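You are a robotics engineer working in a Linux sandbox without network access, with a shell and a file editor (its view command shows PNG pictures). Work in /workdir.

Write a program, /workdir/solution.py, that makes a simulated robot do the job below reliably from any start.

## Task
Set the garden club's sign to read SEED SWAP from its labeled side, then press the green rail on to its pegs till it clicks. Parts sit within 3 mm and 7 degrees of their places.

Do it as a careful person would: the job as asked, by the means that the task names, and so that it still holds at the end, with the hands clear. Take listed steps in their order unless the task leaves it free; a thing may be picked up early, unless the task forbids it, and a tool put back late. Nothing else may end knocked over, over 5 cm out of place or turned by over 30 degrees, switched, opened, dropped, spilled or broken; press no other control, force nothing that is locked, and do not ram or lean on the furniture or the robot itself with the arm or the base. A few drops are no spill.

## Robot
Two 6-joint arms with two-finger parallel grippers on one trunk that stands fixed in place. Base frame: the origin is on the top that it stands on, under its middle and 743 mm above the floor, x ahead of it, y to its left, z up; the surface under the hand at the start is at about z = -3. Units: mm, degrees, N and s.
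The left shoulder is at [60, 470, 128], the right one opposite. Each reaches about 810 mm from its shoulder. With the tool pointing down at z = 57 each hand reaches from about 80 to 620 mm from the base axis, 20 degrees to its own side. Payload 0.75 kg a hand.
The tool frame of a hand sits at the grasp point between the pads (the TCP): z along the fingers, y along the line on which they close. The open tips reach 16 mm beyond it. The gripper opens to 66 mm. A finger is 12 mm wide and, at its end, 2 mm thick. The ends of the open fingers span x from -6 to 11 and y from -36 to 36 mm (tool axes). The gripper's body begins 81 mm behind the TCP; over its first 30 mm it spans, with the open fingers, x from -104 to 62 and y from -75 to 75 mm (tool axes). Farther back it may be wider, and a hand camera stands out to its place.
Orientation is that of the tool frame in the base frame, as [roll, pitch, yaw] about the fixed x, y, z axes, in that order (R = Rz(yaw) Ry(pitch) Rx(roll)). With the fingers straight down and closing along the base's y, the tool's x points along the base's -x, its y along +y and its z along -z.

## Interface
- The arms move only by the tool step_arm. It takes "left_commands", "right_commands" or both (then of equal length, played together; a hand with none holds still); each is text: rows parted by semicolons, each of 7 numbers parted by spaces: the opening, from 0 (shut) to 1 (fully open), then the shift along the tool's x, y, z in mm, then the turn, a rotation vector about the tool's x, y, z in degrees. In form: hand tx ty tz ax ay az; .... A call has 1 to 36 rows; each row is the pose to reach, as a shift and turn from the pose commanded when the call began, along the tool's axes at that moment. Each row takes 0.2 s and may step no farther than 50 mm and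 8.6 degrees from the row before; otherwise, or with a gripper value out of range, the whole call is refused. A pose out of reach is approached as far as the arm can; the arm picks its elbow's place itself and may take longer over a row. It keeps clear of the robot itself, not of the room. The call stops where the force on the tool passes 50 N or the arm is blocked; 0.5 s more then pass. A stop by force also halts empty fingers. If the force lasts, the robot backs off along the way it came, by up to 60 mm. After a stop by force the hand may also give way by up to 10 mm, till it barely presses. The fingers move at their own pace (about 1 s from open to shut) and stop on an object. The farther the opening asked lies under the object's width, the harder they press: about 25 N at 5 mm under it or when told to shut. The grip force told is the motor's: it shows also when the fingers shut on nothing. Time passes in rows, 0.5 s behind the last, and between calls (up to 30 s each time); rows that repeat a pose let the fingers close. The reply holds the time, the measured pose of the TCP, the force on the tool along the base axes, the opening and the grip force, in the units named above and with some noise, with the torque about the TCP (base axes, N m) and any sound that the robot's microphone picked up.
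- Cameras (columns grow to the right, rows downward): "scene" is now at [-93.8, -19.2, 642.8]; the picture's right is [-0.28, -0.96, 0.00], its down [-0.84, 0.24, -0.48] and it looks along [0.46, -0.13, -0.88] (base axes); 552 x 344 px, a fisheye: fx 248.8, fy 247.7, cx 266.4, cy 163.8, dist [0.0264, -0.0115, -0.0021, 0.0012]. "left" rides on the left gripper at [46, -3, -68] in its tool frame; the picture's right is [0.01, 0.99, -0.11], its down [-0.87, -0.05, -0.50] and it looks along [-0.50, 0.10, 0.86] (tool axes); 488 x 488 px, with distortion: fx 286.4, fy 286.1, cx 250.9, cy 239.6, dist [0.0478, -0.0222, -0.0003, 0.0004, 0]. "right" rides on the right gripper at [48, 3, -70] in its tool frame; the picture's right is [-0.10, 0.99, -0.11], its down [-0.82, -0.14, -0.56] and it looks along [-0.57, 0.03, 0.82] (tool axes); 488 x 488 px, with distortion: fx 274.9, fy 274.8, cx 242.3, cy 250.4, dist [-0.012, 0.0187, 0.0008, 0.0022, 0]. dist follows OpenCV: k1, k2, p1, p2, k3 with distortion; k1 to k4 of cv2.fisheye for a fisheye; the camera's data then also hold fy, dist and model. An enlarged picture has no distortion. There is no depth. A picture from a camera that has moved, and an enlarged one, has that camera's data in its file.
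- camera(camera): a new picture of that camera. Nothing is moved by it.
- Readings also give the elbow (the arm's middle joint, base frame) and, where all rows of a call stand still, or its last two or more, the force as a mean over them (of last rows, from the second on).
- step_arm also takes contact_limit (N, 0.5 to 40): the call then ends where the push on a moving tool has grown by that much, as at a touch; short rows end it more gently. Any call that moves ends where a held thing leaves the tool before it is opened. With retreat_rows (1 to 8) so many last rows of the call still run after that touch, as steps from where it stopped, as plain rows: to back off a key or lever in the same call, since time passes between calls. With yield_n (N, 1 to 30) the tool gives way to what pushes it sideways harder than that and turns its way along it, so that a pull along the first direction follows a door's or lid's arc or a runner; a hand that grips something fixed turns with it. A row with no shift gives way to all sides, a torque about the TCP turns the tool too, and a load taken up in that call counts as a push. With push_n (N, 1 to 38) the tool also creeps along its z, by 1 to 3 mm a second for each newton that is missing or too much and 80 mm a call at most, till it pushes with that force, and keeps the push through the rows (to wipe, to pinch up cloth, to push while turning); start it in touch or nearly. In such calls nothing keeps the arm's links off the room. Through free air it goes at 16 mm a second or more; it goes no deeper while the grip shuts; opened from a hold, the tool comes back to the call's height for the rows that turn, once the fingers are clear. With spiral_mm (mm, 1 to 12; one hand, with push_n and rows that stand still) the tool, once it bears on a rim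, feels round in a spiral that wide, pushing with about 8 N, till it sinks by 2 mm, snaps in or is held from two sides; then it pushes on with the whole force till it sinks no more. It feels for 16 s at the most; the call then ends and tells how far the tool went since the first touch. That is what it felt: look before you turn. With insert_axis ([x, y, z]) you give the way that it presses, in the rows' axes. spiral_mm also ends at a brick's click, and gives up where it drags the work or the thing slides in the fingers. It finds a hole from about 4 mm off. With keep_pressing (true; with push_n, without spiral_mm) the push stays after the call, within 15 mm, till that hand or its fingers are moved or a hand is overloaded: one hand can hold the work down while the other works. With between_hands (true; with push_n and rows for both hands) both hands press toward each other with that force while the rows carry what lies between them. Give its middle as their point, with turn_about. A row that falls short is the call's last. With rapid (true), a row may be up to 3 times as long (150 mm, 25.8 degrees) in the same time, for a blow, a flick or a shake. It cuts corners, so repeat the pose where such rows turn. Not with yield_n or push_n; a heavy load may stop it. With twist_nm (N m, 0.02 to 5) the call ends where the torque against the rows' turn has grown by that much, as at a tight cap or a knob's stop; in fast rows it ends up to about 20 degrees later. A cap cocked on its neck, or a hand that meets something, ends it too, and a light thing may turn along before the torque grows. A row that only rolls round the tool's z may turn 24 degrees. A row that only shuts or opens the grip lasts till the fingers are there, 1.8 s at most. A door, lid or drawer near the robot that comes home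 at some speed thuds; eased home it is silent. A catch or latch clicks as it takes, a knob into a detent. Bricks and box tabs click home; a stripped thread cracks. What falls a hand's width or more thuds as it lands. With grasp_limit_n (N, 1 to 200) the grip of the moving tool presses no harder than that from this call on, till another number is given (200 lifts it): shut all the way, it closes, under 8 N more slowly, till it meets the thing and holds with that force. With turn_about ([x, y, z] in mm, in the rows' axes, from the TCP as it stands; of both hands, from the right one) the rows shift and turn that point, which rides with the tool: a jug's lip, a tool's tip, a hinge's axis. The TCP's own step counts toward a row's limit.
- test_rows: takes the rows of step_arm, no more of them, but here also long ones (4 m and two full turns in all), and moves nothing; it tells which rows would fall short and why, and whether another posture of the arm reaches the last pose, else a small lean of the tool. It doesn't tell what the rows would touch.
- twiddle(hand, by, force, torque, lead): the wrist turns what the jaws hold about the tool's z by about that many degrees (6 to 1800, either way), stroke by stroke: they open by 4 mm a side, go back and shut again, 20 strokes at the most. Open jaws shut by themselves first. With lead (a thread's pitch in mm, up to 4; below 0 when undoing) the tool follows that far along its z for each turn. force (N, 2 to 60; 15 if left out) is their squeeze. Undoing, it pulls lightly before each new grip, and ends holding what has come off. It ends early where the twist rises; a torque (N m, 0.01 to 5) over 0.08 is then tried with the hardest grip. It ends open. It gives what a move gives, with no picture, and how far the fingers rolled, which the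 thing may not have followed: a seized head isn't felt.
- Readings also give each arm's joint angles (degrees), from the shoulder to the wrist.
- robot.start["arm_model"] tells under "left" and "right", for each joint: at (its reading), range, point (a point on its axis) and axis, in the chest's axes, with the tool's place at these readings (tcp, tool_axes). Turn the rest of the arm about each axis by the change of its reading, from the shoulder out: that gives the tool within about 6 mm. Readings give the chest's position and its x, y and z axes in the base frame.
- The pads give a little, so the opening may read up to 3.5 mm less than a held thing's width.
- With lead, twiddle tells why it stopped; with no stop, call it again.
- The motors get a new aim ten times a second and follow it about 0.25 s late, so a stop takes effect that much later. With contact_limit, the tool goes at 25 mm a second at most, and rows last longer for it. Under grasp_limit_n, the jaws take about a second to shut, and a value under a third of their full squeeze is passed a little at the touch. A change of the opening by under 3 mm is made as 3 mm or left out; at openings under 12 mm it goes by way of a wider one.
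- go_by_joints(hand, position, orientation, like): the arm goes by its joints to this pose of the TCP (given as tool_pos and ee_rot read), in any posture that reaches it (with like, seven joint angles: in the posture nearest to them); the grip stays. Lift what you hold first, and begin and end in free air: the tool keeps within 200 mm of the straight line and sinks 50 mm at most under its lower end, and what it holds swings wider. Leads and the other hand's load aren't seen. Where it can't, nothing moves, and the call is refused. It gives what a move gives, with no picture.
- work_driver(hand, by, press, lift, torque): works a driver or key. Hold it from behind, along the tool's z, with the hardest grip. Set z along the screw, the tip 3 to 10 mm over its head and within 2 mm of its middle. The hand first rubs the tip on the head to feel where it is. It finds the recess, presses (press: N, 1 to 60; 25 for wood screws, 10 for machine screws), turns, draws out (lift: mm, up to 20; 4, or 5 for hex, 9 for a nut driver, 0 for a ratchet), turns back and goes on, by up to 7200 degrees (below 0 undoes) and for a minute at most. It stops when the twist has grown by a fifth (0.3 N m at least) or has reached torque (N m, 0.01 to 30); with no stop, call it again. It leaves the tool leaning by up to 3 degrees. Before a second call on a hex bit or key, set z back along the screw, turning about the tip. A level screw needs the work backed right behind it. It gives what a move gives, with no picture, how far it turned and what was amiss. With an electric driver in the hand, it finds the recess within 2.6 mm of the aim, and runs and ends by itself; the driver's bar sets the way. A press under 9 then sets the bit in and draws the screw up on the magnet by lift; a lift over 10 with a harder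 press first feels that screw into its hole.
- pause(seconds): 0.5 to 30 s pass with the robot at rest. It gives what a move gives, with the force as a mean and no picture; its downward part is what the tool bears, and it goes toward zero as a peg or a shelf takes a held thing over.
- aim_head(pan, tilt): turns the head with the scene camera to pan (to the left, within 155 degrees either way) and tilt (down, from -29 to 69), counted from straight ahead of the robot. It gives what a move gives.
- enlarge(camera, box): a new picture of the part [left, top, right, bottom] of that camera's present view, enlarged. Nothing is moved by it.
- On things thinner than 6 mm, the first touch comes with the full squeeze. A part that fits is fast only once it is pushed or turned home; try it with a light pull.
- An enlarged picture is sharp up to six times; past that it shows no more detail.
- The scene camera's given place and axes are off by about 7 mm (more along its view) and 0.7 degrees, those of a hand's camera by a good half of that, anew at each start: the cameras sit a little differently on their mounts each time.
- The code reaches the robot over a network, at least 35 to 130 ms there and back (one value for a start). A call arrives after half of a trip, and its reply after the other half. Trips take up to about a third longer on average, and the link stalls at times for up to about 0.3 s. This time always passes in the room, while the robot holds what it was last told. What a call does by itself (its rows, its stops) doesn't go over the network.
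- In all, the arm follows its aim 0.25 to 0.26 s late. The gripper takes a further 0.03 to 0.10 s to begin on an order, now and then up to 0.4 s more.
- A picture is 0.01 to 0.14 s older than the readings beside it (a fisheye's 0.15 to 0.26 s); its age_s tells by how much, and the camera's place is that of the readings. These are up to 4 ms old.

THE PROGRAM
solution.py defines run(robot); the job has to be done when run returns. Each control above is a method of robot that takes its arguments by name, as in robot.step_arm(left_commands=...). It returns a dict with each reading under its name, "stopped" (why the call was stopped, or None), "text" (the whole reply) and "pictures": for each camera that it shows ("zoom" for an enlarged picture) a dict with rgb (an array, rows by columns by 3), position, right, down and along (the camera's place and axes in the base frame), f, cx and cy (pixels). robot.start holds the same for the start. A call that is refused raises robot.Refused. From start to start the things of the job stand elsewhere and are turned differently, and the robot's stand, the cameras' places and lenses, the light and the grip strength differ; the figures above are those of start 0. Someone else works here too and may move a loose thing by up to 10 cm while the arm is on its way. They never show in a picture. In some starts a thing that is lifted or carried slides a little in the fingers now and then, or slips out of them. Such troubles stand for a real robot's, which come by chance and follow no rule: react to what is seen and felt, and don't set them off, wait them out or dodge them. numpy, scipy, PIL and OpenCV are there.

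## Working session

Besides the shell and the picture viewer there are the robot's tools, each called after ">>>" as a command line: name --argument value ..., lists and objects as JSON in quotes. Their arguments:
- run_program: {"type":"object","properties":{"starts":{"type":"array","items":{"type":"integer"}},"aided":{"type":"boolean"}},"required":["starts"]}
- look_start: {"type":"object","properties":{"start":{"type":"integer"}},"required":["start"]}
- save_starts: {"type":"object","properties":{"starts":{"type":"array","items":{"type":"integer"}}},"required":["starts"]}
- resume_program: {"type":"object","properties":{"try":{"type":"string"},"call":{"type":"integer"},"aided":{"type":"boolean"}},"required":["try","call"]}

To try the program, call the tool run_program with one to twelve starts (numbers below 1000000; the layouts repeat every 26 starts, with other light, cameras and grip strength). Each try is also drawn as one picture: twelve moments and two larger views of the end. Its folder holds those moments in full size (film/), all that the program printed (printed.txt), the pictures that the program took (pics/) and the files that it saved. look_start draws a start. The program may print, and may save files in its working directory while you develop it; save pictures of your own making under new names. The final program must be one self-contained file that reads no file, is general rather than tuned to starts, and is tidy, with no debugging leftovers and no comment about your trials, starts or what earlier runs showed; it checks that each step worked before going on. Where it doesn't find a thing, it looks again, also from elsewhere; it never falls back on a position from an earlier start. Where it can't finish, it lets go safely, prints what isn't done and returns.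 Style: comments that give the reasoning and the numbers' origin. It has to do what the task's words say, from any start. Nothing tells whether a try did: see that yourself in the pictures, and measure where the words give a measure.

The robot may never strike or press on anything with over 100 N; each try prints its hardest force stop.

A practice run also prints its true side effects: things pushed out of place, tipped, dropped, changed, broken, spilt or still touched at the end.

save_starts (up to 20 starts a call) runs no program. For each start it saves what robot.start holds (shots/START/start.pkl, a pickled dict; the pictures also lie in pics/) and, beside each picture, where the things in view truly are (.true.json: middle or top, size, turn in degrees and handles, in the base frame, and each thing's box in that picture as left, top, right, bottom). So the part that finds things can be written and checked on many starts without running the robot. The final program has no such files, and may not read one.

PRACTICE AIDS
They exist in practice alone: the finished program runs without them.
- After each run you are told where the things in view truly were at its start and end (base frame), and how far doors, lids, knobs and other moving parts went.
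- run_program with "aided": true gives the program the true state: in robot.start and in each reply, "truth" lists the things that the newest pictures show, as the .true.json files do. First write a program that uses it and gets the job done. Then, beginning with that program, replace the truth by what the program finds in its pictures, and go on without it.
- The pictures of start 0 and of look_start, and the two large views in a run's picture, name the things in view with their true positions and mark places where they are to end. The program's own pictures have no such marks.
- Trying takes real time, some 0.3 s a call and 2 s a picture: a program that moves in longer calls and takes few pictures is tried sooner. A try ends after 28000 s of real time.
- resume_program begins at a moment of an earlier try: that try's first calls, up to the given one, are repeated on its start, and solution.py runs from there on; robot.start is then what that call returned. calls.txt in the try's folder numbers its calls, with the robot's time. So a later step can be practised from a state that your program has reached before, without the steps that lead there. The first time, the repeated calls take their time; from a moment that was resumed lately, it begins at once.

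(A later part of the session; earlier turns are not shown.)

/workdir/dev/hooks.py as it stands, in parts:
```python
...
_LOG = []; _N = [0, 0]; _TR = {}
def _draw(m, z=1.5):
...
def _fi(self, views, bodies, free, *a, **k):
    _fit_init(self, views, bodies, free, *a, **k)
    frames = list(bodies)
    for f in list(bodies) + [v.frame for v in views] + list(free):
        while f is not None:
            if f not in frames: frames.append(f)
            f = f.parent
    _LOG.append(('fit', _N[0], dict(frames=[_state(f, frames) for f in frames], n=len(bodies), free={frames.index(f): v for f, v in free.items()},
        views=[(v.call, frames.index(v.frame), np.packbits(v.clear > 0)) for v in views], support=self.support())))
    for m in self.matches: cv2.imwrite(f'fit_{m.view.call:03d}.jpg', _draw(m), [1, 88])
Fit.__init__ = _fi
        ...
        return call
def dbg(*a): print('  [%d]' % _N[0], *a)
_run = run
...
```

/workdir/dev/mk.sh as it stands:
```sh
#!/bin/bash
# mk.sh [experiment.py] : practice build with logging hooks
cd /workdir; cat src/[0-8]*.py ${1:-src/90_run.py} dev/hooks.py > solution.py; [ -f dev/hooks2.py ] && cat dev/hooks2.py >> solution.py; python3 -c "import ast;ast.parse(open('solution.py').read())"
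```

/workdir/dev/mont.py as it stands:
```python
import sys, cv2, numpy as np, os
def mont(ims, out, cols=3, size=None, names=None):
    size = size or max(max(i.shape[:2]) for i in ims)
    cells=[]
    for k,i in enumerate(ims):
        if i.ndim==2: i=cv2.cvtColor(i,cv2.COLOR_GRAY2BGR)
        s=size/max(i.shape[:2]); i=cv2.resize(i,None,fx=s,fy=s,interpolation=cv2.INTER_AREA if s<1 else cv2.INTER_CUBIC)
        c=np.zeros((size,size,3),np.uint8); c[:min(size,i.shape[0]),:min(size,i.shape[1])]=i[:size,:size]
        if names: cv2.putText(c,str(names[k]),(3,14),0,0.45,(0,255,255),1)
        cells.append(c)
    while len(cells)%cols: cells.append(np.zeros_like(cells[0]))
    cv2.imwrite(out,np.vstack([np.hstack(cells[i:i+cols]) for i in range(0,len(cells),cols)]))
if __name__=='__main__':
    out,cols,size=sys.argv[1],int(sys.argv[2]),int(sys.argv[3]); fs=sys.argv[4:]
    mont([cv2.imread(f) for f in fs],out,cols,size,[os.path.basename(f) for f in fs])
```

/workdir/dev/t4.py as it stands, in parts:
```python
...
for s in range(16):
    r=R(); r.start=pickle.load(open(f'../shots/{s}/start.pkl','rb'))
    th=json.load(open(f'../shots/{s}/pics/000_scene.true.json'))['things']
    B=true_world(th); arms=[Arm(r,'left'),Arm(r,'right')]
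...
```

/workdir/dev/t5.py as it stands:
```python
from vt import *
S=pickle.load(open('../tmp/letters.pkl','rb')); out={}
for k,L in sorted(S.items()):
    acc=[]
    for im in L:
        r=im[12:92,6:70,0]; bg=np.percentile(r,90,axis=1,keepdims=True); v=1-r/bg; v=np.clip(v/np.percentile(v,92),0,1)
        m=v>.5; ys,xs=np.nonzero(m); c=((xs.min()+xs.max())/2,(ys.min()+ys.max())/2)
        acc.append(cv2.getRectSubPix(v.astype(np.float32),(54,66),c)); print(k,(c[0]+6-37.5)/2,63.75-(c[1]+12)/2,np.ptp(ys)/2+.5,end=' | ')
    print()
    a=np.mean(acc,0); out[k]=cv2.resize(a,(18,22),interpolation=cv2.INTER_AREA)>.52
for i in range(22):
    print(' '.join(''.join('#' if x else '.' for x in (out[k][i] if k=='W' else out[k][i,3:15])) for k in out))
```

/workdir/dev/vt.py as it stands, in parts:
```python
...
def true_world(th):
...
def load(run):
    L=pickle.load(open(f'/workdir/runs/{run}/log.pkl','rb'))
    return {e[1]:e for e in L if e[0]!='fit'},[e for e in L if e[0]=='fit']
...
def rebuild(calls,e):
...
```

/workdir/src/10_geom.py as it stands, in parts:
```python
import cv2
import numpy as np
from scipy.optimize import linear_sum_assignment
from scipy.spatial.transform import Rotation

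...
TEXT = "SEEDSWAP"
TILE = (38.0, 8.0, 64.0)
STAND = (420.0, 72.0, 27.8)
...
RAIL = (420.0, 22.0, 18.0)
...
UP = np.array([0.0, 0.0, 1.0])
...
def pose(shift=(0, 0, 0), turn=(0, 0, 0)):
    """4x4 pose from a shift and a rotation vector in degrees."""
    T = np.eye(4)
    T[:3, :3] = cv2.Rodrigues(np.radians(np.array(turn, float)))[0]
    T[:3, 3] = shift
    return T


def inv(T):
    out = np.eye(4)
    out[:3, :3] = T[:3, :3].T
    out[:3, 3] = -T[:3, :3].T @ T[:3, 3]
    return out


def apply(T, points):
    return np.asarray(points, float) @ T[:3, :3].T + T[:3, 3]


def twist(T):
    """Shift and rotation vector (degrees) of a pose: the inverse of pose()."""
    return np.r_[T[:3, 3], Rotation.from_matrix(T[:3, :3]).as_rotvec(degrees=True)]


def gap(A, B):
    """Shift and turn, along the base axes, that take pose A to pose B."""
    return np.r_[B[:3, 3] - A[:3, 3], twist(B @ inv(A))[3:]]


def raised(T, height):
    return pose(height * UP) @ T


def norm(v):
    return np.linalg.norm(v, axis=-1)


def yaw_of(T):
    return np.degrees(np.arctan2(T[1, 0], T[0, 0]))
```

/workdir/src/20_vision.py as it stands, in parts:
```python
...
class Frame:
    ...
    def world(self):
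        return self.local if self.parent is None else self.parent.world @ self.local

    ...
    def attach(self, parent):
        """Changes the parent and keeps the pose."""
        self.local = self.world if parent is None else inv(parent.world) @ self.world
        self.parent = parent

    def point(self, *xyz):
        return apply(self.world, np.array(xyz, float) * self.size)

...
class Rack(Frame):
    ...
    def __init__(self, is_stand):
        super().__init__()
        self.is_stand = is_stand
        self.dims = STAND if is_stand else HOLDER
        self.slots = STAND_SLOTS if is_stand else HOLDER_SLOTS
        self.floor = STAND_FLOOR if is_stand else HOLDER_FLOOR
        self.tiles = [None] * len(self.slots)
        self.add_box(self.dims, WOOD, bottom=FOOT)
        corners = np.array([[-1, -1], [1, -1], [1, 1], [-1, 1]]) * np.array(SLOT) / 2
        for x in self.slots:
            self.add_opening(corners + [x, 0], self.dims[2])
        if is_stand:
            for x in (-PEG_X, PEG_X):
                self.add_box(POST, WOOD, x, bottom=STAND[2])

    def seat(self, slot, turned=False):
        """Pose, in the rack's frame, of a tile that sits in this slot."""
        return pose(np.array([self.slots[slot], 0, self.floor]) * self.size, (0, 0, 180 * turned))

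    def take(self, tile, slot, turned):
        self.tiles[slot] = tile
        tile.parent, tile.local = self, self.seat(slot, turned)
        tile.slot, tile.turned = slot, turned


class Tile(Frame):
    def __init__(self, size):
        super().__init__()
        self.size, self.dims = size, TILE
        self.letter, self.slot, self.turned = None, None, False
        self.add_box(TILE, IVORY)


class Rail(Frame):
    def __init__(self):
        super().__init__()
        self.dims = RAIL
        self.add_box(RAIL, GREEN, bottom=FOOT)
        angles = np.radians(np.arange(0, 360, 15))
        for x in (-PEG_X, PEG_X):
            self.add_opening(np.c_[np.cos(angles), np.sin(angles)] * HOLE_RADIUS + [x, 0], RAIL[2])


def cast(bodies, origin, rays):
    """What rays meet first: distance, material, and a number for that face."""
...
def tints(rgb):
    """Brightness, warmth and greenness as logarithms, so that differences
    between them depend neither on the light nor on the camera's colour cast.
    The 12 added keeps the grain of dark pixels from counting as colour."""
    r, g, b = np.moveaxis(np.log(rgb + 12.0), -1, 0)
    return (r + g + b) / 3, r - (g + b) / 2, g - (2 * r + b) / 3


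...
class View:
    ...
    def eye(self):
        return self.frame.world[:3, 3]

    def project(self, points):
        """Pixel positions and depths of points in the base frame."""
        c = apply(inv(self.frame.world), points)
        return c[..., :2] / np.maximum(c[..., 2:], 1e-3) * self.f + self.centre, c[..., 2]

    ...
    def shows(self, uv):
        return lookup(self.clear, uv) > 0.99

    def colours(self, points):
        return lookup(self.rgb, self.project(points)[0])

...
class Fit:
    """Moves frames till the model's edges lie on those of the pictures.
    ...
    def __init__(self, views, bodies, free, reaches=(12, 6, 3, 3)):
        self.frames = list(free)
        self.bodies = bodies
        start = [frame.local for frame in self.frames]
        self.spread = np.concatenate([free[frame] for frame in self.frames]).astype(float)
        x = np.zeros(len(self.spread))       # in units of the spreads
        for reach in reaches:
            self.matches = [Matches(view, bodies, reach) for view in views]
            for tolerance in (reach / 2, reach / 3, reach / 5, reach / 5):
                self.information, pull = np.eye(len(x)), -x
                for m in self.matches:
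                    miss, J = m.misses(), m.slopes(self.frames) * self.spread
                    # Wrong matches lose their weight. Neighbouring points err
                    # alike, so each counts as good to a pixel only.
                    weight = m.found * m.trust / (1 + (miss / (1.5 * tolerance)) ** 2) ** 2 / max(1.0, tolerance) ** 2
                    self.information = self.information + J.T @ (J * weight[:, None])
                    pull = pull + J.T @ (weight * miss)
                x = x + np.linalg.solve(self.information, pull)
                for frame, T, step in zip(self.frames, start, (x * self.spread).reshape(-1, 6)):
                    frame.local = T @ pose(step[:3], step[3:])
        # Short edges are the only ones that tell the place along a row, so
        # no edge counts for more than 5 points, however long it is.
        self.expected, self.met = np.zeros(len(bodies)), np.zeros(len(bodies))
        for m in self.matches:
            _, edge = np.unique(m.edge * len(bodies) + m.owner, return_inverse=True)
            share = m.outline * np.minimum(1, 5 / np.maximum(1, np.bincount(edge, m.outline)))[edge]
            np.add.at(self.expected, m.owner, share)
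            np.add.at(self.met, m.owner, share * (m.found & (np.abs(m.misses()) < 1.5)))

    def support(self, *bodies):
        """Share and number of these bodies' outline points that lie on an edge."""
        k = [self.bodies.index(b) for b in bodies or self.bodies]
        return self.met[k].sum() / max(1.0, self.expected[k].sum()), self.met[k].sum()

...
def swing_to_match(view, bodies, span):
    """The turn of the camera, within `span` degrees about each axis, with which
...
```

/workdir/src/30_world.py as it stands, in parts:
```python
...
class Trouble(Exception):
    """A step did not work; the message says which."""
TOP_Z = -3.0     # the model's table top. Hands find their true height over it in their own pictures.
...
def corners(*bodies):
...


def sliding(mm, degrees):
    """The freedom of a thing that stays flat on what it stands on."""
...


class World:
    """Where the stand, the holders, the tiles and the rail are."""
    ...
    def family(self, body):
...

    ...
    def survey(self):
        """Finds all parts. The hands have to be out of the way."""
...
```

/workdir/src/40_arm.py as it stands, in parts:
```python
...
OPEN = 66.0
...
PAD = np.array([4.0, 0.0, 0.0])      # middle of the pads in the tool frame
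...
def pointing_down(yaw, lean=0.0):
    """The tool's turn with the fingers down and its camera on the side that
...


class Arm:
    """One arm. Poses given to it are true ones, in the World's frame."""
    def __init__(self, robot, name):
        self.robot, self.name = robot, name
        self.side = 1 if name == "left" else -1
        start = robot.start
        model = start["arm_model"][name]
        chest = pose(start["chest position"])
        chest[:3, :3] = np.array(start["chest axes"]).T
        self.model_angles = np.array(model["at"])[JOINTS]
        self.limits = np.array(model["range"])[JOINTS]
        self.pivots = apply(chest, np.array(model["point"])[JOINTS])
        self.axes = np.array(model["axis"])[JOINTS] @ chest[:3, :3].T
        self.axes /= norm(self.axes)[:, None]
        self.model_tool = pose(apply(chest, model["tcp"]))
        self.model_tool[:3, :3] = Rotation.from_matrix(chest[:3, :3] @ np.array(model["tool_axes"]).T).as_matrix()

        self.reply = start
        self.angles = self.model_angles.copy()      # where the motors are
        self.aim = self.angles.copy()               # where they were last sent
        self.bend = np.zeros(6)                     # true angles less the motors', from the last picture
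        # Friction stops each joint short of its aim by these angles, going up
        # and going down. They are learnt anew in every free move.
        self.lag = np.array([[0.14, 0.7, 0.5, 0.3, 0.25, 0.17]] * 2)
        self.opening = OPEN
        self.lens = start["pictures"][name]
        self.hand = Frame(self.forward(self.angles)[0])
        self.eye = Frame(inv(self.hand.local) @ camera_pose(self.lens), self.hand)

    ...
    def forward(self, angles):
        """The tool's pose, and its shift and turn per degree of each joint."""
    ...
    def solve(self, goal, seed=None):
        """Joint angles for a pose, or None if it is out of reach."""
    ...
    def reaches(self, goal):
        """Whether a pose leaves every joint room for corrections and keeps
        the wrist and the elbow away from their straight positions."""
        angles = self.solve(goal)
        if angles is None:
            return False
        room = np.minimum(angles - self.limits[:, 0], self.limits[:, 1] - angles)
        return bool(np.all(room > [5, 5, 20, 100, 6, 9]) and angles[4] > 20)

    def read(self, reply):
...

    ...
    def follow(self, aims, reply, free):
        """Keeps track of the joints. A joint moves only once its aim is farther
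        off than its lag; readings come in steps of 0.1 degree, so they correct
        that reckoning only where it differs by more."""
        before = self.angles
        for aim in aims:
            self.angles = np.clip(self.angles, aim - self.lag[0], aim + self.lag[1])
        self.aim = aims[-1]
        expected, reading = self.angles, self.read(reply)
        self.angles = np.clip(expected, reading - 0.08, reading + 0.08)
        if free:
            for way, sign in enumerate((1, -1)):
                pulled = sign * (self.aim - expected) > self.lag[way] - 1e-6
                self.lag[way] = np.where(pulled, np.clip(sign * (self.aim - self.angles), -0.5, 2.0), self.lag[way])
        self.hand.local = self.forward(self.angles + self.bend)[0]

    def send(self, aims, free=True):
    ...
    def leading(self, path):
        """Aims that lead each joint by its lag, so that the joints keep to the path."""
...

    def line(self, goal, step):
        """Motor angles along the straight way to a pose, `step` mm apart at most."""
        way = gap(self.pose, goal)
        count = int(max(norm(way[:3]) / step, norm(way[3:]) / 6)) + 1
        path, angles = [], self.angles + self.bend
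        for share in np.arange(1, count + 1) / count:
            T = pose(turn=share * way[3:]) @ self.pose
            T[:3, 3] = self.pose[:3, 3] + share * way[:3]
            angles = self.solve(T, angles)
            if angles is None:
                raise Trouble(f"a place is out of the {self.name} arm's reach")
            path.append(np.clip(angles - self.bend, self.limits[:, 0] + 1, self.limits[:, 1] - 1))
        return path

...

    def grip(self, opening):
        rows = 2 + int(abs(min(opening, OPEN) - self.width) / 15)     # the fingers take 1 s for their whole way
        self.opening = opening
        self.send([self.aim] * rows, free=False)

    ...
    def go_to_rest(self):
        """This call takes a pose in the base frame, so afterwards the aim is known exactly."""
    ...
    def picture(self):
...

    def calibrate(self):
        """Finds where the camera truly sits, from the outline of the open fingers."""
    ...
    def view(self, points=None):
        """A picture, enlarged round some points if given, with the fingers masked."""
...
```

View /workdir/tmp/b.png

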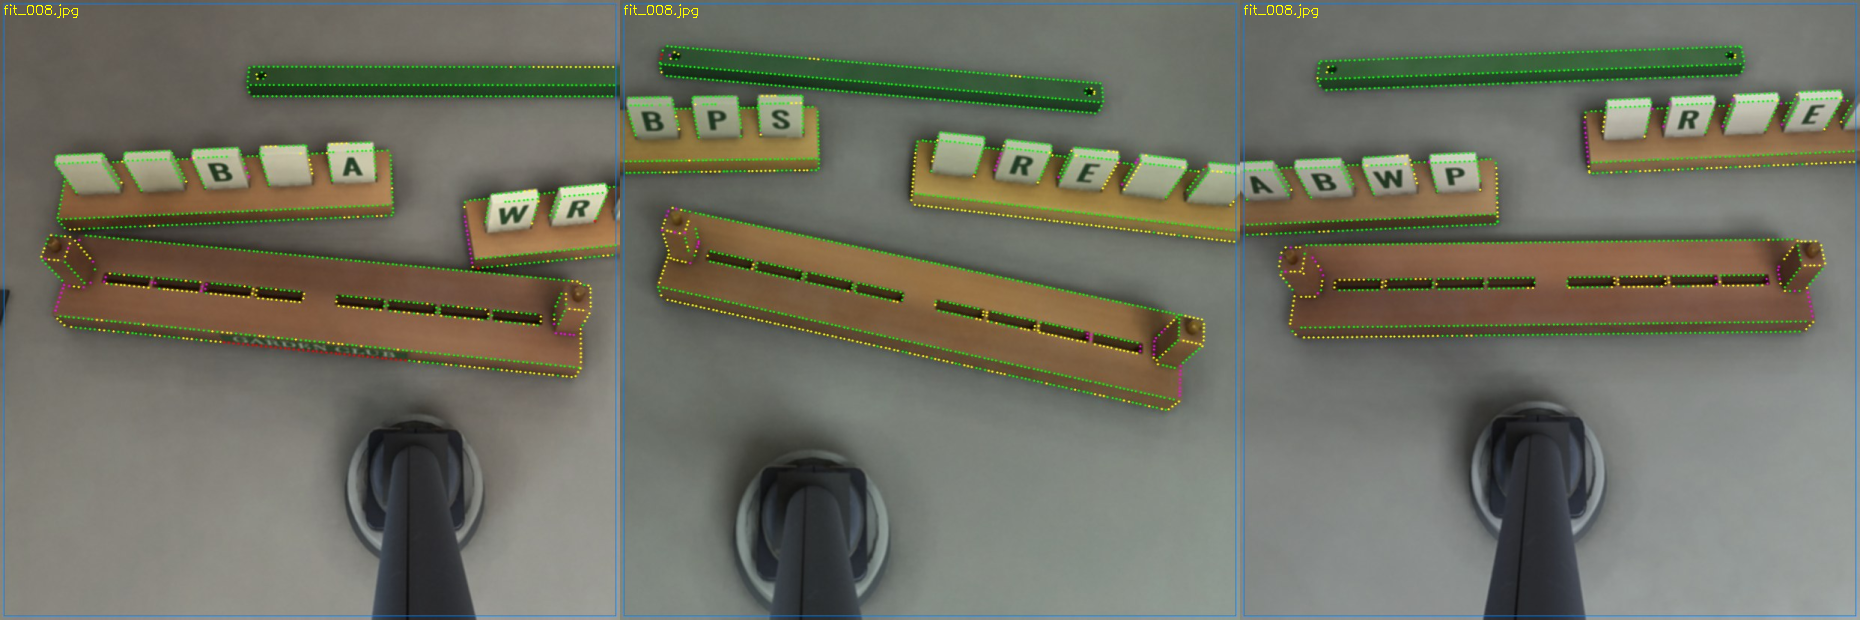

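```bash
cd /workdir && python3 dev/t5.py 2>/dev/null; cd dev; python3 t5.py | tail -21 | head -20 > ../tmp/glyphs.txt; cd ..; cat > src/25_letters.py <<E
# ------------------------------------------------------------------ reading
# The tiles' typeface in cells of 1.5 mm. B and R are here so that they are
# not taken for a D, E or P.
LETTERS = "ABDEPRSW"
TYPEFACE = """
$(cat tmp/glyphs.txt)
"""
CELL = 1.5
LETTER_MIDDLE = 38.7      # its height on a tile


def glyph(letter):
    """A letter's ink, 24 by 20 cells, blurred like a picture of it."""
    ink = np.array([[c == "#" for c in row] for row in TYPEFACE.split()[LETTERS.index(letter)::len(LETTERS)]])
    margin = (20 - ink.shape[1]) // 2
    return cv2.GaussianBlur(np.pad(ink * 1.0, ((2, 2), (margin, margin))), (0, 0), 0.7)


def in_sight(view, bodies, points):
    rays = points - view.eye
    free = cast(bodies, view.eye, rays / norm(rays)[:, None])[0] > norm(rays) - 0.5
    return free & view.shows(view.project(points)[0])


def read_face(view, bodies, tile, back):
    """How well a face's likeliest letter matches (0 to 1), and that letter.
    A blank or hidden face matches none."""
    down, across = np.mgrid[-11.5:12, -9.5:10].reshape(2, -1) * CELL
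    face = tile.world @ pose(turn=(0, 0, 180 * back))
    cells = np.c_[across, np.full(len(down), -TILE[1] / 2), LETTER_MIDDLE - down]
    if in_sight(view, bodies, apply(face, cells * tile.size)).mean() < 0.97:
        return 0.0, None
    shifts = np.array([[x, 0, z] for x in np.arange(-2.25, 2.3, 0.75) for z in np.arange(-3.75, 3.8, 0.75)])
    red = view.colours(apply(face, (cells + shifts[:, None]) * tile.size))[..., 0]     # green ink is darkest in red
    ink = 1 - red / red.mean(1, keepdims=True)
    glyphs = np.array([glyph(letter).ravel() for letter in LETTERS])
    glyphs = (glyphs - glyphs.mean(1, keepdims=True)) / glyphs.std(1, keepdims=True)
    # A letter's contrast is about 0.35; the 0.08 keeps faint shading from matching.
    match = (ink @ glyphs.T / len(down) / np.hypot(ink.std(1, keepdims=True), 0.08)).max(0)
    return match.max(), LETTERS[match.argmax()]


def label_greenness(view, bodies, stand, back):
    """How much greener the middle of a side of the stand is than the wood
    next to it: the label is green and 150 mm long. None if that is hidden."""
    x, z = np.mgrid[-140:141:4, 10:20:2].reshape(2, -1)
    points = apply(stand.world, np.c_[x, np.full(len(x), STAND[1] / 2 * (1 if back else -1)), z] * stand.size)
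    seen, green = in_sight(view, bodies, points), tints(view.colours(points))[2]
    middle, ends = seen & (np.abs(x) < 65), seen & (np.abs(x) > 85)
    if min(middle.sum(), ends.sum()) < 25:
        return None
    return np.median(green[middle]) - np.median(green[ends])


E
cd dev; cat > t6.py <<'E'
from vt import *
for run in ('005_start0','005_start3','005_start5'):
    calls,fits=load(run)
    for e in fits:
        if e[1] not in (11,14,34): continue
        views,B,free=rebuild(calls,e)
        for v in views:
            print(run,v.call,' '.join('%s%.2f'%(r[1],r[0]) for t in B[4:] for b in (0,1) for r in [read_face(v,B,t,b)] if r[1]),[label_greenness(v,B,B[0],b) for b in (0,1)])
E
python3 t6.py
```

```text
005_start0 8 A0.05 A0.13 B0.95 A0.07 A0.96 W0.95 R0.95 [np.float32(0.28438115), None]
005_start0 9 A0.03 A0.12 B0.95 A0.08 A0.95 [np.float32(0.30375314), None]
005_start0 10 W0.95 R0.96 A0.03 A0.03 A0.05 [None, None]
005_start0 11 A0.08 A0.96 W0.96 R0.96 A0.03 [np.float32(0.2851808), None]
005_start0 13 P0.93 E0.93 A0.04 E0.93 A0.06 [None, np.float32(0.0036720037)]
005_start0 14 P0.94 E0.93 A0.05 E0.94 A0.04 [None, np.float32(0.00033414364)]
005_start0 33 A0.08 A0.05 S0.94 S0.95 D0.94 [None, None]
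005_start0 34 A0.08 A0.04 S0.94 S0.95 D0.95 [None, None]
005_start3 8 B0.95 P0.94 S0.94 A0.07 R0.95 E0.93 A0.05 [np.float32(-0.0055880547), None]
005_start3 9 A0.04 A0.03 B0.95 P0.94 S0.95 [None, None]
005_start3 10 A0.07 R0.96 E0.95 A0.03 A0.05 [np.float32(-0.007935762), None]
005_start3 11 B0.95 P0.94 S0.95 A0.07 R0.95 E0.94 [np.float32(-0.0011730194), None]
005_start3 13 W0.94 D0.96 A0.07 A0.06 A0.04 [None, np.float32(0.24539399)]
005_start3 14 W0.95 D0.96 A0.08 A0.08 A0.04 [None, np.float32(0.27750802)]
005_start3 33 A0.95 A0.05 A0.08 E0.95 S0.95 [None, np.float32(0.30351925)]
005_start3 34 A0.95 A0.07 A0.07 E0.94 S0.94 [None, np.float32(0.33594584)]
005_start5 8 A0.06 R0.95 A0.07 E0.94 B0.95 W0.95 P0.94 [np.float32(0.0011572838), None]
005_start5 9 A0.08 R0.97 A0.05 E0.95 S0.95 [np.float32(0.0018210411), None]
005_start5 10 A0.06 A0.96 B0.96 W0.94 P0.95 [np.float32(-0.00090527534), None]
005_start5 11 A0.09 R0.95 B0.95 W0.95 P0.95 [np.float32(0.0014257431), None]
005_start5 13 A0.08 A0.04 A0.05 A0.02 [None, np.float32(0.31161594)]
005_start5 14 A0.08 A0.04 A0.07 A0.03 [None, np.float32(0.3109269)]
005_start5 33 S0.94 A0.03 D0.95 A0.05 A0.03 [None, np.float32(0.3319409)]
005_start5 34 S0.94 A0.05 D0.95 A0.04 A0.06 [None, np.float32(0.32848573)]
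```

```bash
cd /workdir && python3 - <<'E'
import re
p='src/40_arm.py'; s=open(p).read()
s=s.replace('''        self.bend = np.zeros(6)                     # true angles less the motors', from the last picture
        # Friction stops each joint short of its aim by these angles, going up
        # and going down. They are learnt anew in every free move.
        self.lag = np.array([[0.14, 0.7, 0.5, 0.3, 0.25, 0.17]] * 2)
''','''        # What the pictures show beyond the readings: true joint angles less the
        # motors', then a shift and turn of the tool along the base axes.
        self.bend, self.offset = np.zeros(6), np.zeros(6)
        self.doubt = np.diag(np.square([2.5] * 6 + [8, 8, 8, 0.5, 0.5, 0.5]))
        self.angles_seen = self.angles
        # Friction and weight stop each joint short of its aim by these angles,
        # counting up and counting down. They are learnt anew in free moves.
        self.lag = np.array([[0.1, -0.15, -0.05, 0.25, 0.2, 0.17], [0.14, 1.0, 0.9, 0.1, 0.15, 0.17]])
''')
s=s.replace('''        return bool(np.all(room > [5, 5, 20, 100, 6, 9]) and angles[4] > 20)
''','''        return bool(np.all(room > [5, 5, 33, 100, 6, 9]) and angles[4] > 20)

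    def true_pose(self, angles):
        return displaced(self.forward(angles + self.bend)[0], self.offset)

    def motor_angles(self, goal, near=None):
        angles = self.solve(displaced(goal, -self.offset), None if near is None else near + self.bend)
        if angles is None:
            raise Trouble(f"a place is out of the {self.name} arm's reach")
        return np.clip(angles - self.bend, self.limits[:, 0] + 1, self.limits[:, 1] - 1)

    def seen_at(self, seen):
        """Takes over a pose found in a picture. A Kalman filter shares the
        difference out between bend and offset, which drift as the arm travels."""
        drift = np.square([0.2] * 6 + [2, 2, 2, 0.3, 0.3, 0.3])
        self.doubt = self.doubt + np.diag(drift) * (0.2 + norm(self.angles - self.angles_seen) / 50)
        self.angles_seen = self.angles
        J = np.c_[self.forward(self.angles + self.bend)[1], np.eye(6)]
        gain = self.doubt @ J.T @ np.linalg.inv(J @ self.doubt @ J.T)
        self.doubt = self.doubt - gain @ J @ self.doubt
        self.bend = self.bend + gain[:6] @ gap(self.true_pose(self.angles), seen)
        self.offset = gap(self.forward(self.angles + self.bend)[0], seen)
        self.hand.local = seen
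''')
s=s.replace("        before = self.angles\n","")
s=s.replace("self.hand.local = self.forward(self.angles + self.bend)[0]","self.hand.local = self.true_pose(self.angles)")
a=s.index("    def line(self"); b=s.index("    def grip(self")
s=s[:a]+'''    def run(self, path, free=True):
        aims = self.leading(path)
        self.send(aims + aims[-1:], free)

    def move(self, goal, step=20.0, free=True):
        """Goes the straight way to a pose, `step` mm a row at most."""
        way = gap(self.pose, goal)
        count = int(max(norm(way[:3]) / step, norm(way[3:]) / 6)) + 1
        path = [self.angles]
        for share in np.arange(1, count + 1) / count:
            path.append(self.motor_angles(displaced(self.pose, share * way), path[-1]))
        self.run(path[1:], free)

    def swing(self, goal):
        """Goes to a pose in free air, turning as the joints take it, so that
        the wrist goes the way round that it can."""
        first, last = self.angles, self.motor_angles(goal)
        turn = abs((last - first)[5] - (last - first)[0] * self.side) + np.degrees(norm(goal[:3, 2] - self.pose[:3, 2]))
        start, end = self.pose[:3, 3], goal[:3, 3]
        # The gripper's body sweeps 130 mm round the tool: it turns well away from the head's mast.
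        out = [230 if turn > 45 else 0, -np.inf, -np.inf]
        stops = np.array([[*start, 0], [*np.maximum(start, out), 0], [*np.maximum(end, out), 1], [*end, 1]])
        path = [first]
        for a, b in zip(stops, stops[1:]):
            count = int(np.ceil(max(norm(b[:3] - a[:3]) / 30, turn * (b[3] - a[3]) / 6.5)))
            for *place, share in np.linspace(a, b, count + 1)[1:]:
                between = first + share * (last - first)
                T = self.true_pose(between)
                T[:3, 3] = place
                path.append(self.motor_angles(T, between))
        self.run(path)

    def nudge(self, point, shift, yaw=0.0, step=4.0, free=True):
        """Shifts a point that rides with the tool by some millimetres, to within
        a few tenths. Elbow and shoulder have the most friction, so the elbow
        stays still and the shoulder lifts only if the shift has a z; the tool
        tilts by about 0.3 degrees a millimetre instead."""
        J = self.forward(self.angles + self.bend)[1]
        J[:3] += np.radians(np.cross(J[3:].T, point - self.pose[:3, 3])).T
        joints, ways = ([0, 1, 4, 5], [0, 1, 2, 5]) if shift[2] else ([0, 4, 5], [0, 1, 5])
        change = np.zeros(6)
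        change[joints] = np.linalg.solve(J[np.ix_(ways, joints)], np.r_[shift, 0, 0, yaw][ways])
        count = int(norm(shift) / step) + 1
        self.run([self.angles + change * (k + 1) / count for k in range(count)], free)

'''+s[b:]
open(p,'w').write(s)
p='src/10_geom.py'; s=open(p).read()
s=s.replace('''def raised(T''','''def displaced(T, way):
    """A pose shifted and turned along the base axes: the inverse of gap()."""
    out = pose(turn=way[3:]) @ T
    out[:3, 3] = T[:3, 3] + way[:3]
    return out


def raised(T''').replace("from scipy.optimize import linear_sum_assignment\n","").replace("import cv2\n","from collections import namedtuple\nfrom functools import lru_cache\nfrom itertools import permutations, product\n\nimport cv2\n")
open(p,'w').write(s)
E
cat > src/50_plan.py <<'E'
# ------------------------------------------------------- which tile goes when
GRIP_DEPTH = 10.0      # pads' middle under a tile's top: the fingers cover its upper 27 mm
CLEAR_Z = 120.0        # what is carried passes 25 mm over the pegs
LEANS = {0: 0.0, 12: 0.05, -12: 0.15, 22: 0.6}     # lean of the hand in the tile's plane, and its cost

Place = namedtuple("Place", "rack slot")
# A side is +1 or -1: where along the rack's x the hand's camera is.
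Move = namedtuple("Move", "arm lean source source_side target target_side")


def grip_pose(place, side, lean):
    """The tool's pose while it holds, by its faces, a tile that sits in a place."""
    rack, slot = place
    grip = pose([0, 0, TILE[2] * rack.size - GRIP_DEPTH]) @ pointing_down(90 - 90 * side, lean) @ pose(-PAD)
    return rack.world @ rack.seat(slot) @ grip


def carrying_height(rack):
    """How far a tile has to rise from its seat to pass over everything."""
    return CLEAR_Z - TOP_Z - rack.floor * rack.size


class Planner:
    """Neither arm reaches everywhere, nor with its hand both ways round, so
    a tile may have to be put down in a free slot and be taken anew. A state
    tells for each tile its place's number and whether it faces backwards."""

    def __init__(self, world, arms):
        self.tiles = world.tiles
        self.places = [Place(rack, slot) for rack in world.racks for slot in range(len(rack.slots))]
        self.moves = [[] for _ in self.places]      # from each place: target, whether it turns the tile, cost, move
        for arm, (lean, cost) in product(arms, LEANS.items()):
            grips = [(k, side) for (k, place), side in product(enumerate(self.places), (1, -1))
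                     if all(arm.reaches(raised(grip_pose(place, side, lean), z)) for z in (carrying_height(place.rack), 0))]
            for (a, side_a), (b, side_b) in product(grips, grips):
                move = Move(arm, lean, self.places[a], side_a, self.places[b], side_b)
                half_turn = side_a * side_b * (move.source.rack.world[:3, 0] @ move.target.rack.world[:3, 0]) < 0
                self.moves[a].append((b, side_a != side_b, 1 + cost + 0.05 * half_turn, move))
        # Least cost between any two positions of one tile, were all slots free.
        self.distance = np.full((len(self.places), 2) * 2, 1e3)
        for a, turned in np.ndindex(self.distance.shape[:2]):
            for b, turns, cost, _ in self.moves[a] + [(a, False, 0, None)]:
                self.distance[a, turned, b, turned ^ turns] = min(cost, self.distance[a, turned, b, turned ^ turns])
        for k, turned in np.ndindex(self.distance.shape[:2]):
            self.distance = np.minimum(self.distance, self.distance[..., k, turned, None, None] + self.distance[k, turned])
        # Tiles of one letter may go to either of its slots; spare ones end where they began.
        self.groups = [([i for i, tile in enumerate(self.tiles) if tile.letter == letter],
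                        tuple((slot, 0) for slot in range(len(TEXT)) if TEXT[slot] == letter)) for letter in sorted(set(TEXT))]
        self.groups += [([i], ((self.places.index(tile.home[:2]), int(tile.home[2])),))
                        for i, tile in enumerate(self.tiles) if tile.letter not in set(TEXT)]

    def plan(self, width=250):
        """The cheapest moves that a beam search finds."""
        @lru_cache(None)
        def left_for(positions, goals):
            return min(sum(float(self.distance[p + g]) for p, g in zip(chosen, goals))
                       for chosen in permutations(positions, len(goals)))

        def left(state, groups):
            return sum(left_for(tuple(state[i] for i in members), goals) for members, goals in groups)

        start = tuple((self.places.index((tile.parent, tile.slot)), int(tile.turned)) for tile in self.tiles)
        beam = [(0.0, left(start, self.groups), start, [])]
        for _ in range(30):
            found = {}
            for spent, to_go, state, moves in beam:
                if to_go < 0.5:
                    return moves
                for group in self.groups:
                    others = to_go - left(state, [group])
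                    for i in group[0]:
                        for after, cost, move in self.steps(state, i):
                            if spent + cost < found.get(after, (np.inf,))[0]:
                                found[after] = (spent + cost, others + left(after, [group]), after, moves + [move])
            beam = sorted(found.values(), key=lambda entry: entry[0] + 1.2 * entry[1])[:width]
        raise Trouble("the arms can't bring every tile to its slot")

    def steps(self, state, i):
        source, turned = state[i]
        taken = {place for place, _ in state} - {source}
        for target, turns, cost, move in self.moves[source]:
            if target not in taken:
                # Within a word, a neighbour on the camera's side hides the slot's end.
                beside = target + move.target_side
                hidden = target < len(TEXT) and beside in taken and beside // 4 == target // 4
                yield state[:i] + ((target, turned ^ turns),) + state[i + 1:], cost + 0.4 * hidden, move


E
cd dev; cat > t7.py <<'E'
from vt import *
class R: pass
for s in range(16):
    r=R(); r.start=pickle.load(open(f'../shots/{s}/start.pkl','rb'))
    th=json.load(open(f'../shots/{s}/pics/000_scene.true.json'))['things']
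    B=true_world(th); arms=[Arm(r,'left'),Arm(r,'right')]
    w=R(); w.racks=B[:3]; w.tiles=B[4:]
    tl=[x for x in th if 'tile' in x['name']]
    if len(tl)<10: print(s,'hidden'); continue
    for t in w.tiles:
        tt=min(tl,key=lambda x:norm(np.array(x['centre'])-t.point(0,0,32))); t.letter=tt['name'][7].upper()
        t.parent.take(t,t.slot,bool(np.cos(np.radians(tt['yaw']-yaw_of(t.world)))<0)); t.home=(t.parent,t.slot,t.turned)
    t0=time.time(); P=Planner(w,arms); t1=time.time()
    try: M=P.plan()
    except Trouble as e: print(s,e); continue
    vis=[]
    for a in arms:
        ok=[l for l in range(0,36,2) for c in [apply(inv(pointing_down(0,l)@pose(-PAD)@a.eye.local),[25,0,-54])] if c[1]/c[2]*a.lens['f']+a.lens['cy']>5]; vis.append(max(ok))
    print(s,vis,'%.1f %.1f'%(t1-t0,time.time()-t1),len(M),' '.join('%s%s:%d%s>%d%s'%(m.arm.name[0],m.lean or '',P.places.index(m.source),' +-'[m.source_side],P.places.index(m.target),' +-'[m.target_side]) for m in M))
print(arms[1].axes)
E
python3 t7.py
```

```text
0 [34, 34] 1.0 1.9 9 r22:17->3+ l:11+>2- l:9+>1- r:15->4+ r:16->5+ l:5->0- r:13+>5+ l:12+>6+ l-12:8->7+
1 [22, 34] 1.1 2.1 11 r12:12+>3+ l:8+>12+ r12:12+>5+ l:9+>12+ r12:12+>2- r:16->6+ r:15->7+ l:11+>12+ r12:12+>1- r:13+>0- r:17+>4-
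2 [34, 34] 1.0 1.7 9 l22:9->6- l:11->2- r:2+>7+ l:12->0- r12:13->1+ l12:8+>5- r:17+>4- r:15+>2+ r:16+>3+
3 [34, 34] 1.0 1.5 8 r:16+>2- r:15->1- l:11+>7+ l22:9->3+ r:13+>6- l:8+>5- l:12->4- r:17+>0-
4 [22, 34] 1.0 1.8 9 l22:12+>7- r:17+>5- l:5->1- r:13->6- l:9->0- l:11->5- r22:16->2+ r-12:15+>4- l:8->3-
5 [34, 34] 1.0 1.7 8 l:11+>5+ r:13+>4- l:9+>6+ l12:8->2+ r:16->1- l:12+>7+ r:17->0- r:15->3+
6 [34, 22] 1.0 1.5 8 l22:11+>6- r12:16->3+ l:9+>2- l:8+>1- r:13+>7+ l:12->0- r:15->5- r:17->4-
7 [32, 34] 1.0 1.7 9 l:8+>4+ r:4->2- r:13->1- r12:15->7- r:17->0- l:11->6+ r:16->5- l:12->4+ l22:9->3+
8 [8, 18] 1.0 1.6 8 r:16+>0+ r:17->1+ l:11->4+ r:13+>5- l22:9->2+ r:15+>3+ l:12->6+ l:8->7+
9 [30, 34] 1.0 2.1 9 l22:9->6- r:15+>3+ l:11->2- r:2+>7+ r22:16+>0+ l:13+>2- l:8->1- l12:12+>5- r:17->4-
10 [30, 34] 1.0 2.2 9 l:11+>3- r:16+>4+ l12:13->2- l:12+>1- l:8->5+ r:17->6+ l:6->0- l:9->6+ r:15->7+
11 [34, 22] 1.0 1.7 8 r:13+>0+ r:15->1+ r:17+>4+ l12:11+>2+ l:9+>5+ l:12->3+ r-12:16->6+ l:8->7+
12 [34, 20] 0.9 1.6 9 r:15->0- l:9->4+ l:12+>3+ l:8->5+ l:0+>6+ l:11+>7+ r:17+>2- r:13+>1- r:16->0-
13 [28, 34] 1.0 1.7 9 r:13+>4+ r:15->5+ l:8->3- r12:3+>6+ r:17->7+ l:12->3- l:11->1- l:9->0- r22:16+>2+
14 [34, 24] 0.9 1.5 8 r:17+>4+ r:15+>5+ r:16->6+ l:9+>1- r22:12+>7+ l:11+>3- l:8+>0- r12:13+>2+
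15 [28, 24] 1.0 2.0 8 r:15+>6- r:17+>2+ r:13+>5- r22:12+>7+ l12:11+>4- r:16->3+ l:8->1- l:9->0-
[[ 0.    0.    1.  ]
 [-0.8   0.6   0.  ]
 [-0.8   0.6   0.  ]
 [ 0.59  0.78  0.2 ]
 [-0.8   0.6   0.  ]
 [-0.01 -0.01 -1.  ]]
```

```bash
cd /workdir && sed -i 's/(last - first)\[0\] \* self.side)/(last - first)[0])/' src/40_arm.py && sed -i 's/22: 0.6}/22: 1.2}/' src/50_plan.py && sed -i 's/self.letter, self.slot, self.turned = None, None, False/self.letter, self.slot, self.turned = None, None, False\n        self.home = None      # rack, slot and way round at the start/' src/20_vision.py && cat > src/45_look.py <<'E'
# -------------------------------------------------- looking with a hand camera
class NotThere(Trouble):
    """A thing isn't where it was last seen."""


def look(world, arm, anchor, zoom=None, after_travel=False, loose=None):
    """Finds the hand's true pose against one thing, the anchor, and returns
    the Fit. `zoom` gives points to enlarge in a second picture; `loose` gives
    things, such as a held tile, whose poses are to be found too."""
    loose = loose or {}
    views = [arm.view()] + ([] if zoom is None else [arm.view(np.array(zoom))])
    # The other things help, but are known only to the scene camera's 2 mm; tiles have play in their slots.
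    free = {body: sliding(2, 0.5) for body in world.racks + [world.rail] if body is not anchor}
    free.update({tile: [0.3, 0.3, 0, 0.5, 0, 1] for tile in world.tiles})
    free.update({**loose, arm.hand: [8, 8, 8, 3, 3, 3] if after_travel else [3, 3, 3, 0.7, 0.7, 0.7]})
    known = {body: body.local for body in world.bodies}
    guesses = [arm.pose]
    if after_travel:
        guesses.append(arm.eye.world @ pose(turn=swing_to_match(views[0], world.bodies, 8)) @ inv(arm.eye.local))
    # Along a row one edge is easily taken for the next, so more guesses follow along it.
    best = (-1,)
    for shift, guess in product((0, -7, 7, -14, 14, -21, 21) if after_travel else (0, -4, 4), guesses):
        arm.hand.local = pose(anchor.world[:3, 0] * shift) @ guess
        fit = Fit(views, world.bodies, free, (20, 10, 5, 3, 3) if after_travel else (12, 6, 3, 3))
        share, count = fit.support(*world.family(anchor))
        best = max(best, (share * min(1, count / 30), fit, {f: f.local for f in free}), key=lambda result: result[0])
        for body in known:
            body.local = known[body]
        if best[0] > 0.85:
            break
    share, fit, found = best
    if share < 0.55:
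        arm.hand.local = guesses[0]
        raise NotThere(f"the {arm.name} hand's camera doesn't find the {anchor.name} where it was")
    arm.seen_at(found[arm.hand])
    for body in loose:
        body.local = found[body]
    return fit


E
python3 - <<'E'
p='/workdir/src/20_vision.py'; s=open(p).read()
s=s.replace("        self.is_stand = is_stand\n","        self.is_stand = is_stand\n        self.name = \"stand\" if is_stand else \"holder\"\n")
s=s.replace("        self.dims = RAIL\n","        self.name, self.dims = \"rail\", RAIL\n")
s=s.replace("        self.bodies = bodies\n        start","        self.views, self.bodies = views, bodies\n        start")
open(p,'w').write(s)
E
cat > src/60_tiles.py <<'E'
# ------------------------------------------------------------- moving a tile
# How far a tile may shift between the pads, which leave it free in its own plane only.
IN_HAND = [1.0, 0.3, 1.0, 0.5, 2.0, 0.5]


def note_letters(world, views):
    """Names the tiles whose letters show, and turns their frames to match."""
    for tile in world.tiles:
        match, letter, back = max((*read_face(view, world.bodies, tile, back), back) for view in views for back in (0, 1))
        if match > 0.7:
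            tile.letter = letter
            tile.parent.take(tile, tile.slot, tile.turned != back)


def look_from_behind(world, arm, rack, x=0.0):
    """A look at the faces that are turned away from the scene camera."""
    away = np.sign(rack.world[0, 1])
    for distance, lean in ((86, 25), (60, 20), (30, 15), (0, 10)):
        goal = pose(rack.point(x, away * distance, 195)) @ pointing_down(yaw_of(rack.world) + 90 * away, lean)
        if arm.reaches(goal):
            break
    arm.swing(goal)
    row = [rack.point(x + dx, 0, z) for dx in (-135, 135) for z in (20, 80)]
    return look(world, arm, rack, row, after_travel=True).views


def pick(world, arm, move):
    rack, slot = move.source
    tile = rack.tiles[slot]
    goal = grip_pose(move.source, move.source_side, move.lean)
    detail = corners(tile)
    arm.opening = OPEN
    arm.swing(raised(goal, carrying_height(rack)))
    look(world, arm, rack, after_travel=True)
    arm.opening = 30.0
    arm.move(raised(goal, 42))
    look(world, arm, rack)
    arm.move(goal, 10)
    for _ in range(4):
        look(world, arm, rack)
        off = gap(arm.pose, goal)
        dbg('pick off', rack.world[:3, :3].T @ off[:3], rack.world[:3, :3].T @ off[3:])
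        if abs(off[:3] @ rack.world[:3, 1]) < 0.7 and norm(off[:2]) < 2.5 and abs(off[5]) < 1:
            break
        arm.nudge(arm.pose[:3, 3], off[:3] * [1, 1, 0], off[5])
    arm.grip(0.0)
    dbg('width', arm.width)
    look(world, arm, rack, detail, loose={tile: [0.5, 0.5, 0.2, 2, 0.3, 1.5]})
    rack.tiles[slot] = None
    tile.attach(arm.hand)
    dbg('in hand', twist(inv(inv(goal) @ rack.world @ rack.seat(slot, tile.turned)) @ tile.local))
    arm.nudge(tile.point(0, 0, 0), 18 * UP, free=False)
    arm.move(raised(goal, carrying_height(rack)), 15)
    return tile


def place(world, arm, tile, move):
    rack, slot = move.target
    turned = tile.turned != (move.source_side != move.target_side)
    seat = rack.world @ rack.seat(slot, turned)
    depth = (rack.dims[2] - rack.floor) * rack.size
    detail = [apply(seat, [x, y, depth]) for x in (-30, 30) for y in (-15, 15)]

    def above(height):
        return raised(seat, height) @ inv(tile.local)

    arm.swing(above(carrying_height(rack)))
    look(world, arm, rack, after_travel=True, loose={tile: IN_HAND})
    arm.move(above(TILE[2] * rack.size + 10))
    look(world, arm, rack, loose={tile: IN_HAND})
    dbg('mid', twist(inv(seat) @ tile.world))
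    arm.move(above(depth + 6), 12)
    for _ in range(6):
        look(world, arm, rack, detail, loose={tile: IN_HAND})
        off = gap(tile.world, seat)
        dbg('low', twist(inv(seat) @ tile.world))
        if norm(off[:2]) < 0.5 and abs(off[5]) < 0.8:
            break
        arm.nudge(tile.point(0, 0, 0), off[:3] * [1, 1, 0], off[5])
    arm.nudge(tile.point(0, 0, 0), (off[2] + 3) * UP, step=3, free=False)
    look(world, arm, rack, detail, loose={tile: IN_HAND})
    dbg('in', twist(inv(seat) @ tile.world), arm.reply[arm.name + '_wrist_force'])
    arm.grip(30.0)
    rack.take(tile, slot, turned)
    look(world, arm, rack, corners(tile), loose={tile: [0.5, 0.5, 5, 1, 1, 1]})
    dbg('seated', twist(inv(seat) @ tile.world))
    rack.take(tile, slot, turned)
    arm.move(raised(arm.pose, carrying_height(rack)))


E
cat > dev/hooks2.py <<'E'
_look = look
def look(world, arm, anchor, *a, **k):
    T0 = arm.pose; L = {b: b.local for b in k.get('loose') or {}}; n = len(_LOG)
    try: fit = _look(world, arm, anchor, *a, **k)
    except Trouble as e:
        dbg('LOOK FAILED', e, [round(e[2]['support'][0], 2) for e in _LOG[n:] if e[0] == 'fit']); raise
    _LOG.append(('look', -_N[0], dict(arm=arm.name, angles=arm.angles.copy(), before=T0, after=arm.pose, anchor=world.bodies.index(anchor))))
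    for c, im in fit._ims: cv2.imwrite(f'fit_{c:03d}.jpg', im, [1, 85])
    dbg('    look', arm.name[0], gap(T0, arm.pose).round(1), '%.2f %d' % fit.support(*world.family(anchor)), 'x%d' % sum(e[0] == 'fit' for e in _LOG[n:]),
        *['%s %.2f %d' % (twist(inv(L[b]) @ b.local).round(1), *fit.support(b)) for b in L])
    return fit
E
python3 - <<'E'
p='/workdir/dev/hooks.py'; s=open(p).read()
s=s.replace("""    for m in self.matches: cv2.imwrite(f'fit_{m.view.call:03d}.jpg', _draw(m), [1, 88])""","""    self._ims = [(m.view.call, _draw(m)) for m in self.matches]
    for c, im in self._ims: cv2.imwrite(f'fit_{c:03d}.jpg', im, [1, 85])""")
s=s.replace("def dbg(*a): print('  [%d]' % _N[0], *a)","def dbg(*a): print('[%d]' % _N[0], *[' '.join(str(x).split()).replace('[ ','[').replace('. ',' ').replace(' ]',']') for x in a])")
open(p,'w').write(s)
E
cat > dev/x2.py <<'E'
def run(robot):
    arms=[Arm(robot,'left'),Arm(robot,'right')]
    for a in arms:
        e=a.eye.local; dbg(a.calibrate(), twist(inv(e)@a.eye.local))
        a.go_to_rest()
    w=World(robot); views=w.survey()
    note_letters(w,views)
    if label_greenness(views[0],w.bodies,w.stand,0)<0.12: w.stand.local=w.stand.local@pose(turn=(0,0,180))
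    dbg('scale',w.scale, _TR['sign stand']['size'][0]/420)
    for a in arms:
        h=max(w.holders,key=lambda h:h.local[1,3]*a.side)
        note_letters(w,look_from_behind(w,a,h)); a.swing(a.rest)
    for t in w.tiles: t.home=(t.parent,t.slot,t.turned)
    dbg([(t.letter,t.turned) for t in w.tiles])
    P=Planner(w,arms); last=None
    for m in P.plan()[:4]:
        dbg('MOVE %s%s:%d%s>%d%s'%(m.arm.name[0],m.lean or '',P.places.index(m.source),' +-'[m.source_side],P.places.index(m.target),' +-'[m.target_side]))
        if last not in (None,m.arm): last.swing(last.rest)
        last=m.arm
        place(w,m.arm,pick(w,m.arm,m),m)
    last.swing(last.rest)
E
dev/mk.sh dev/x2.py
```

```text
(no output)
```

>>> run_program --starts '[0]' --aided true

```text
start 0: the program ran to its end; ended at 206 s after 149 calls; force stops 0; side effects: none; picture: runs/006_start0/film.png
truly, at the start (base frame, mm): sign stand middle [150.0, 81.0, 46.0], turned -96.0 degrees; letter p tile middle [261.0, 293.0, 40.0], turned 93.0 degrees; letter e tile middle [264.0, 234.0, 40.0], turned 93.0 degrees; letter s tile middle [245.0, -260.0, 40.0], turned 98.0 degrees; letter w tile middle [225.0, -84.0, 40.0], turned -82.0 degrees; letter d tile middle [251.0, -319.0, 40.0], turned 96.0 degrees; letter s tile middle [238.0, -201.0, 40.0], turned 96.0 degrees; letter a tile middle [274.0, 57.0, 40.0], turned -88.0 degrees; letter e tile middle [271.0, 116.0, 40.0], turned 92.0 degrees; top rail middle [397.0, -52.0, 7.0], turned -90.0 degrees; letter r tile middle [232.0, -143.0, 40.0], turned -84.0 degrees; letter b tile middle [267.0, 175.0, 40.0], turned -87.0 degrees; letter holder middle [238.0, -201.0, 8.0], turned -84.0 degrees; letter holder middle [267.0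, 175.0, 8.0], turned -87.0 degrees
truly, at the end (base frame, mm): sign stand middle [150.0, 81.0, 46.0], turned -96.0 degrees; letter p tile middle [261.0, 293.0, 40.0], turned 93.0 degrees; letter e tile middle [157.0, 160.0, 48.0], turned -96.0 degrees; letter s tile middle [147.0, 47.0, 48.0], turned -96.0 degrees; letter w tile middle [225.0, -84.0, 40.0], turned -82.0 degrees; letter d tile middle [251.0, -319.0, 40.0], turned 96.0 degrees; letter s tile middle [143.0, 3.0, 48.0], turned -96.0 degrees; letter a tile middle [274.0, 58.0, 40.0], turned -88.0 degrees; letter e tile middle [162.0, 204.0, 48.0], turned -95.0 degrees; top rail middle [397.0, -52.0, 7.0], turned -90.0 degrees; letter holder middle [238.0, -201.0, 8.0], turned -84.0 degrees; letter b tile middle [267.0, 176.0, 40.0], turned -87.0 degrees; letter r tile middle [232.0, -143.0, 40.0], turned -84.0 degrees; letter holder middle [267.0, 176.0, 8.0], turned -87.0 degrees
                                                                                                                                                                                                                                                                                                                                                                                                                                                                                                                                                                                                                                                                                                                                                                                                                                                                                                                                                                                                                                                                                                                                                                                                                                                                                                                                                                                                                                                                                          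                                                                                                                                                                                                                                                                                                                                                                                                                                                                                                                                                                                                                                                                                                                                                                                                                                                                                                                                                                                                                                                                                                        .
```

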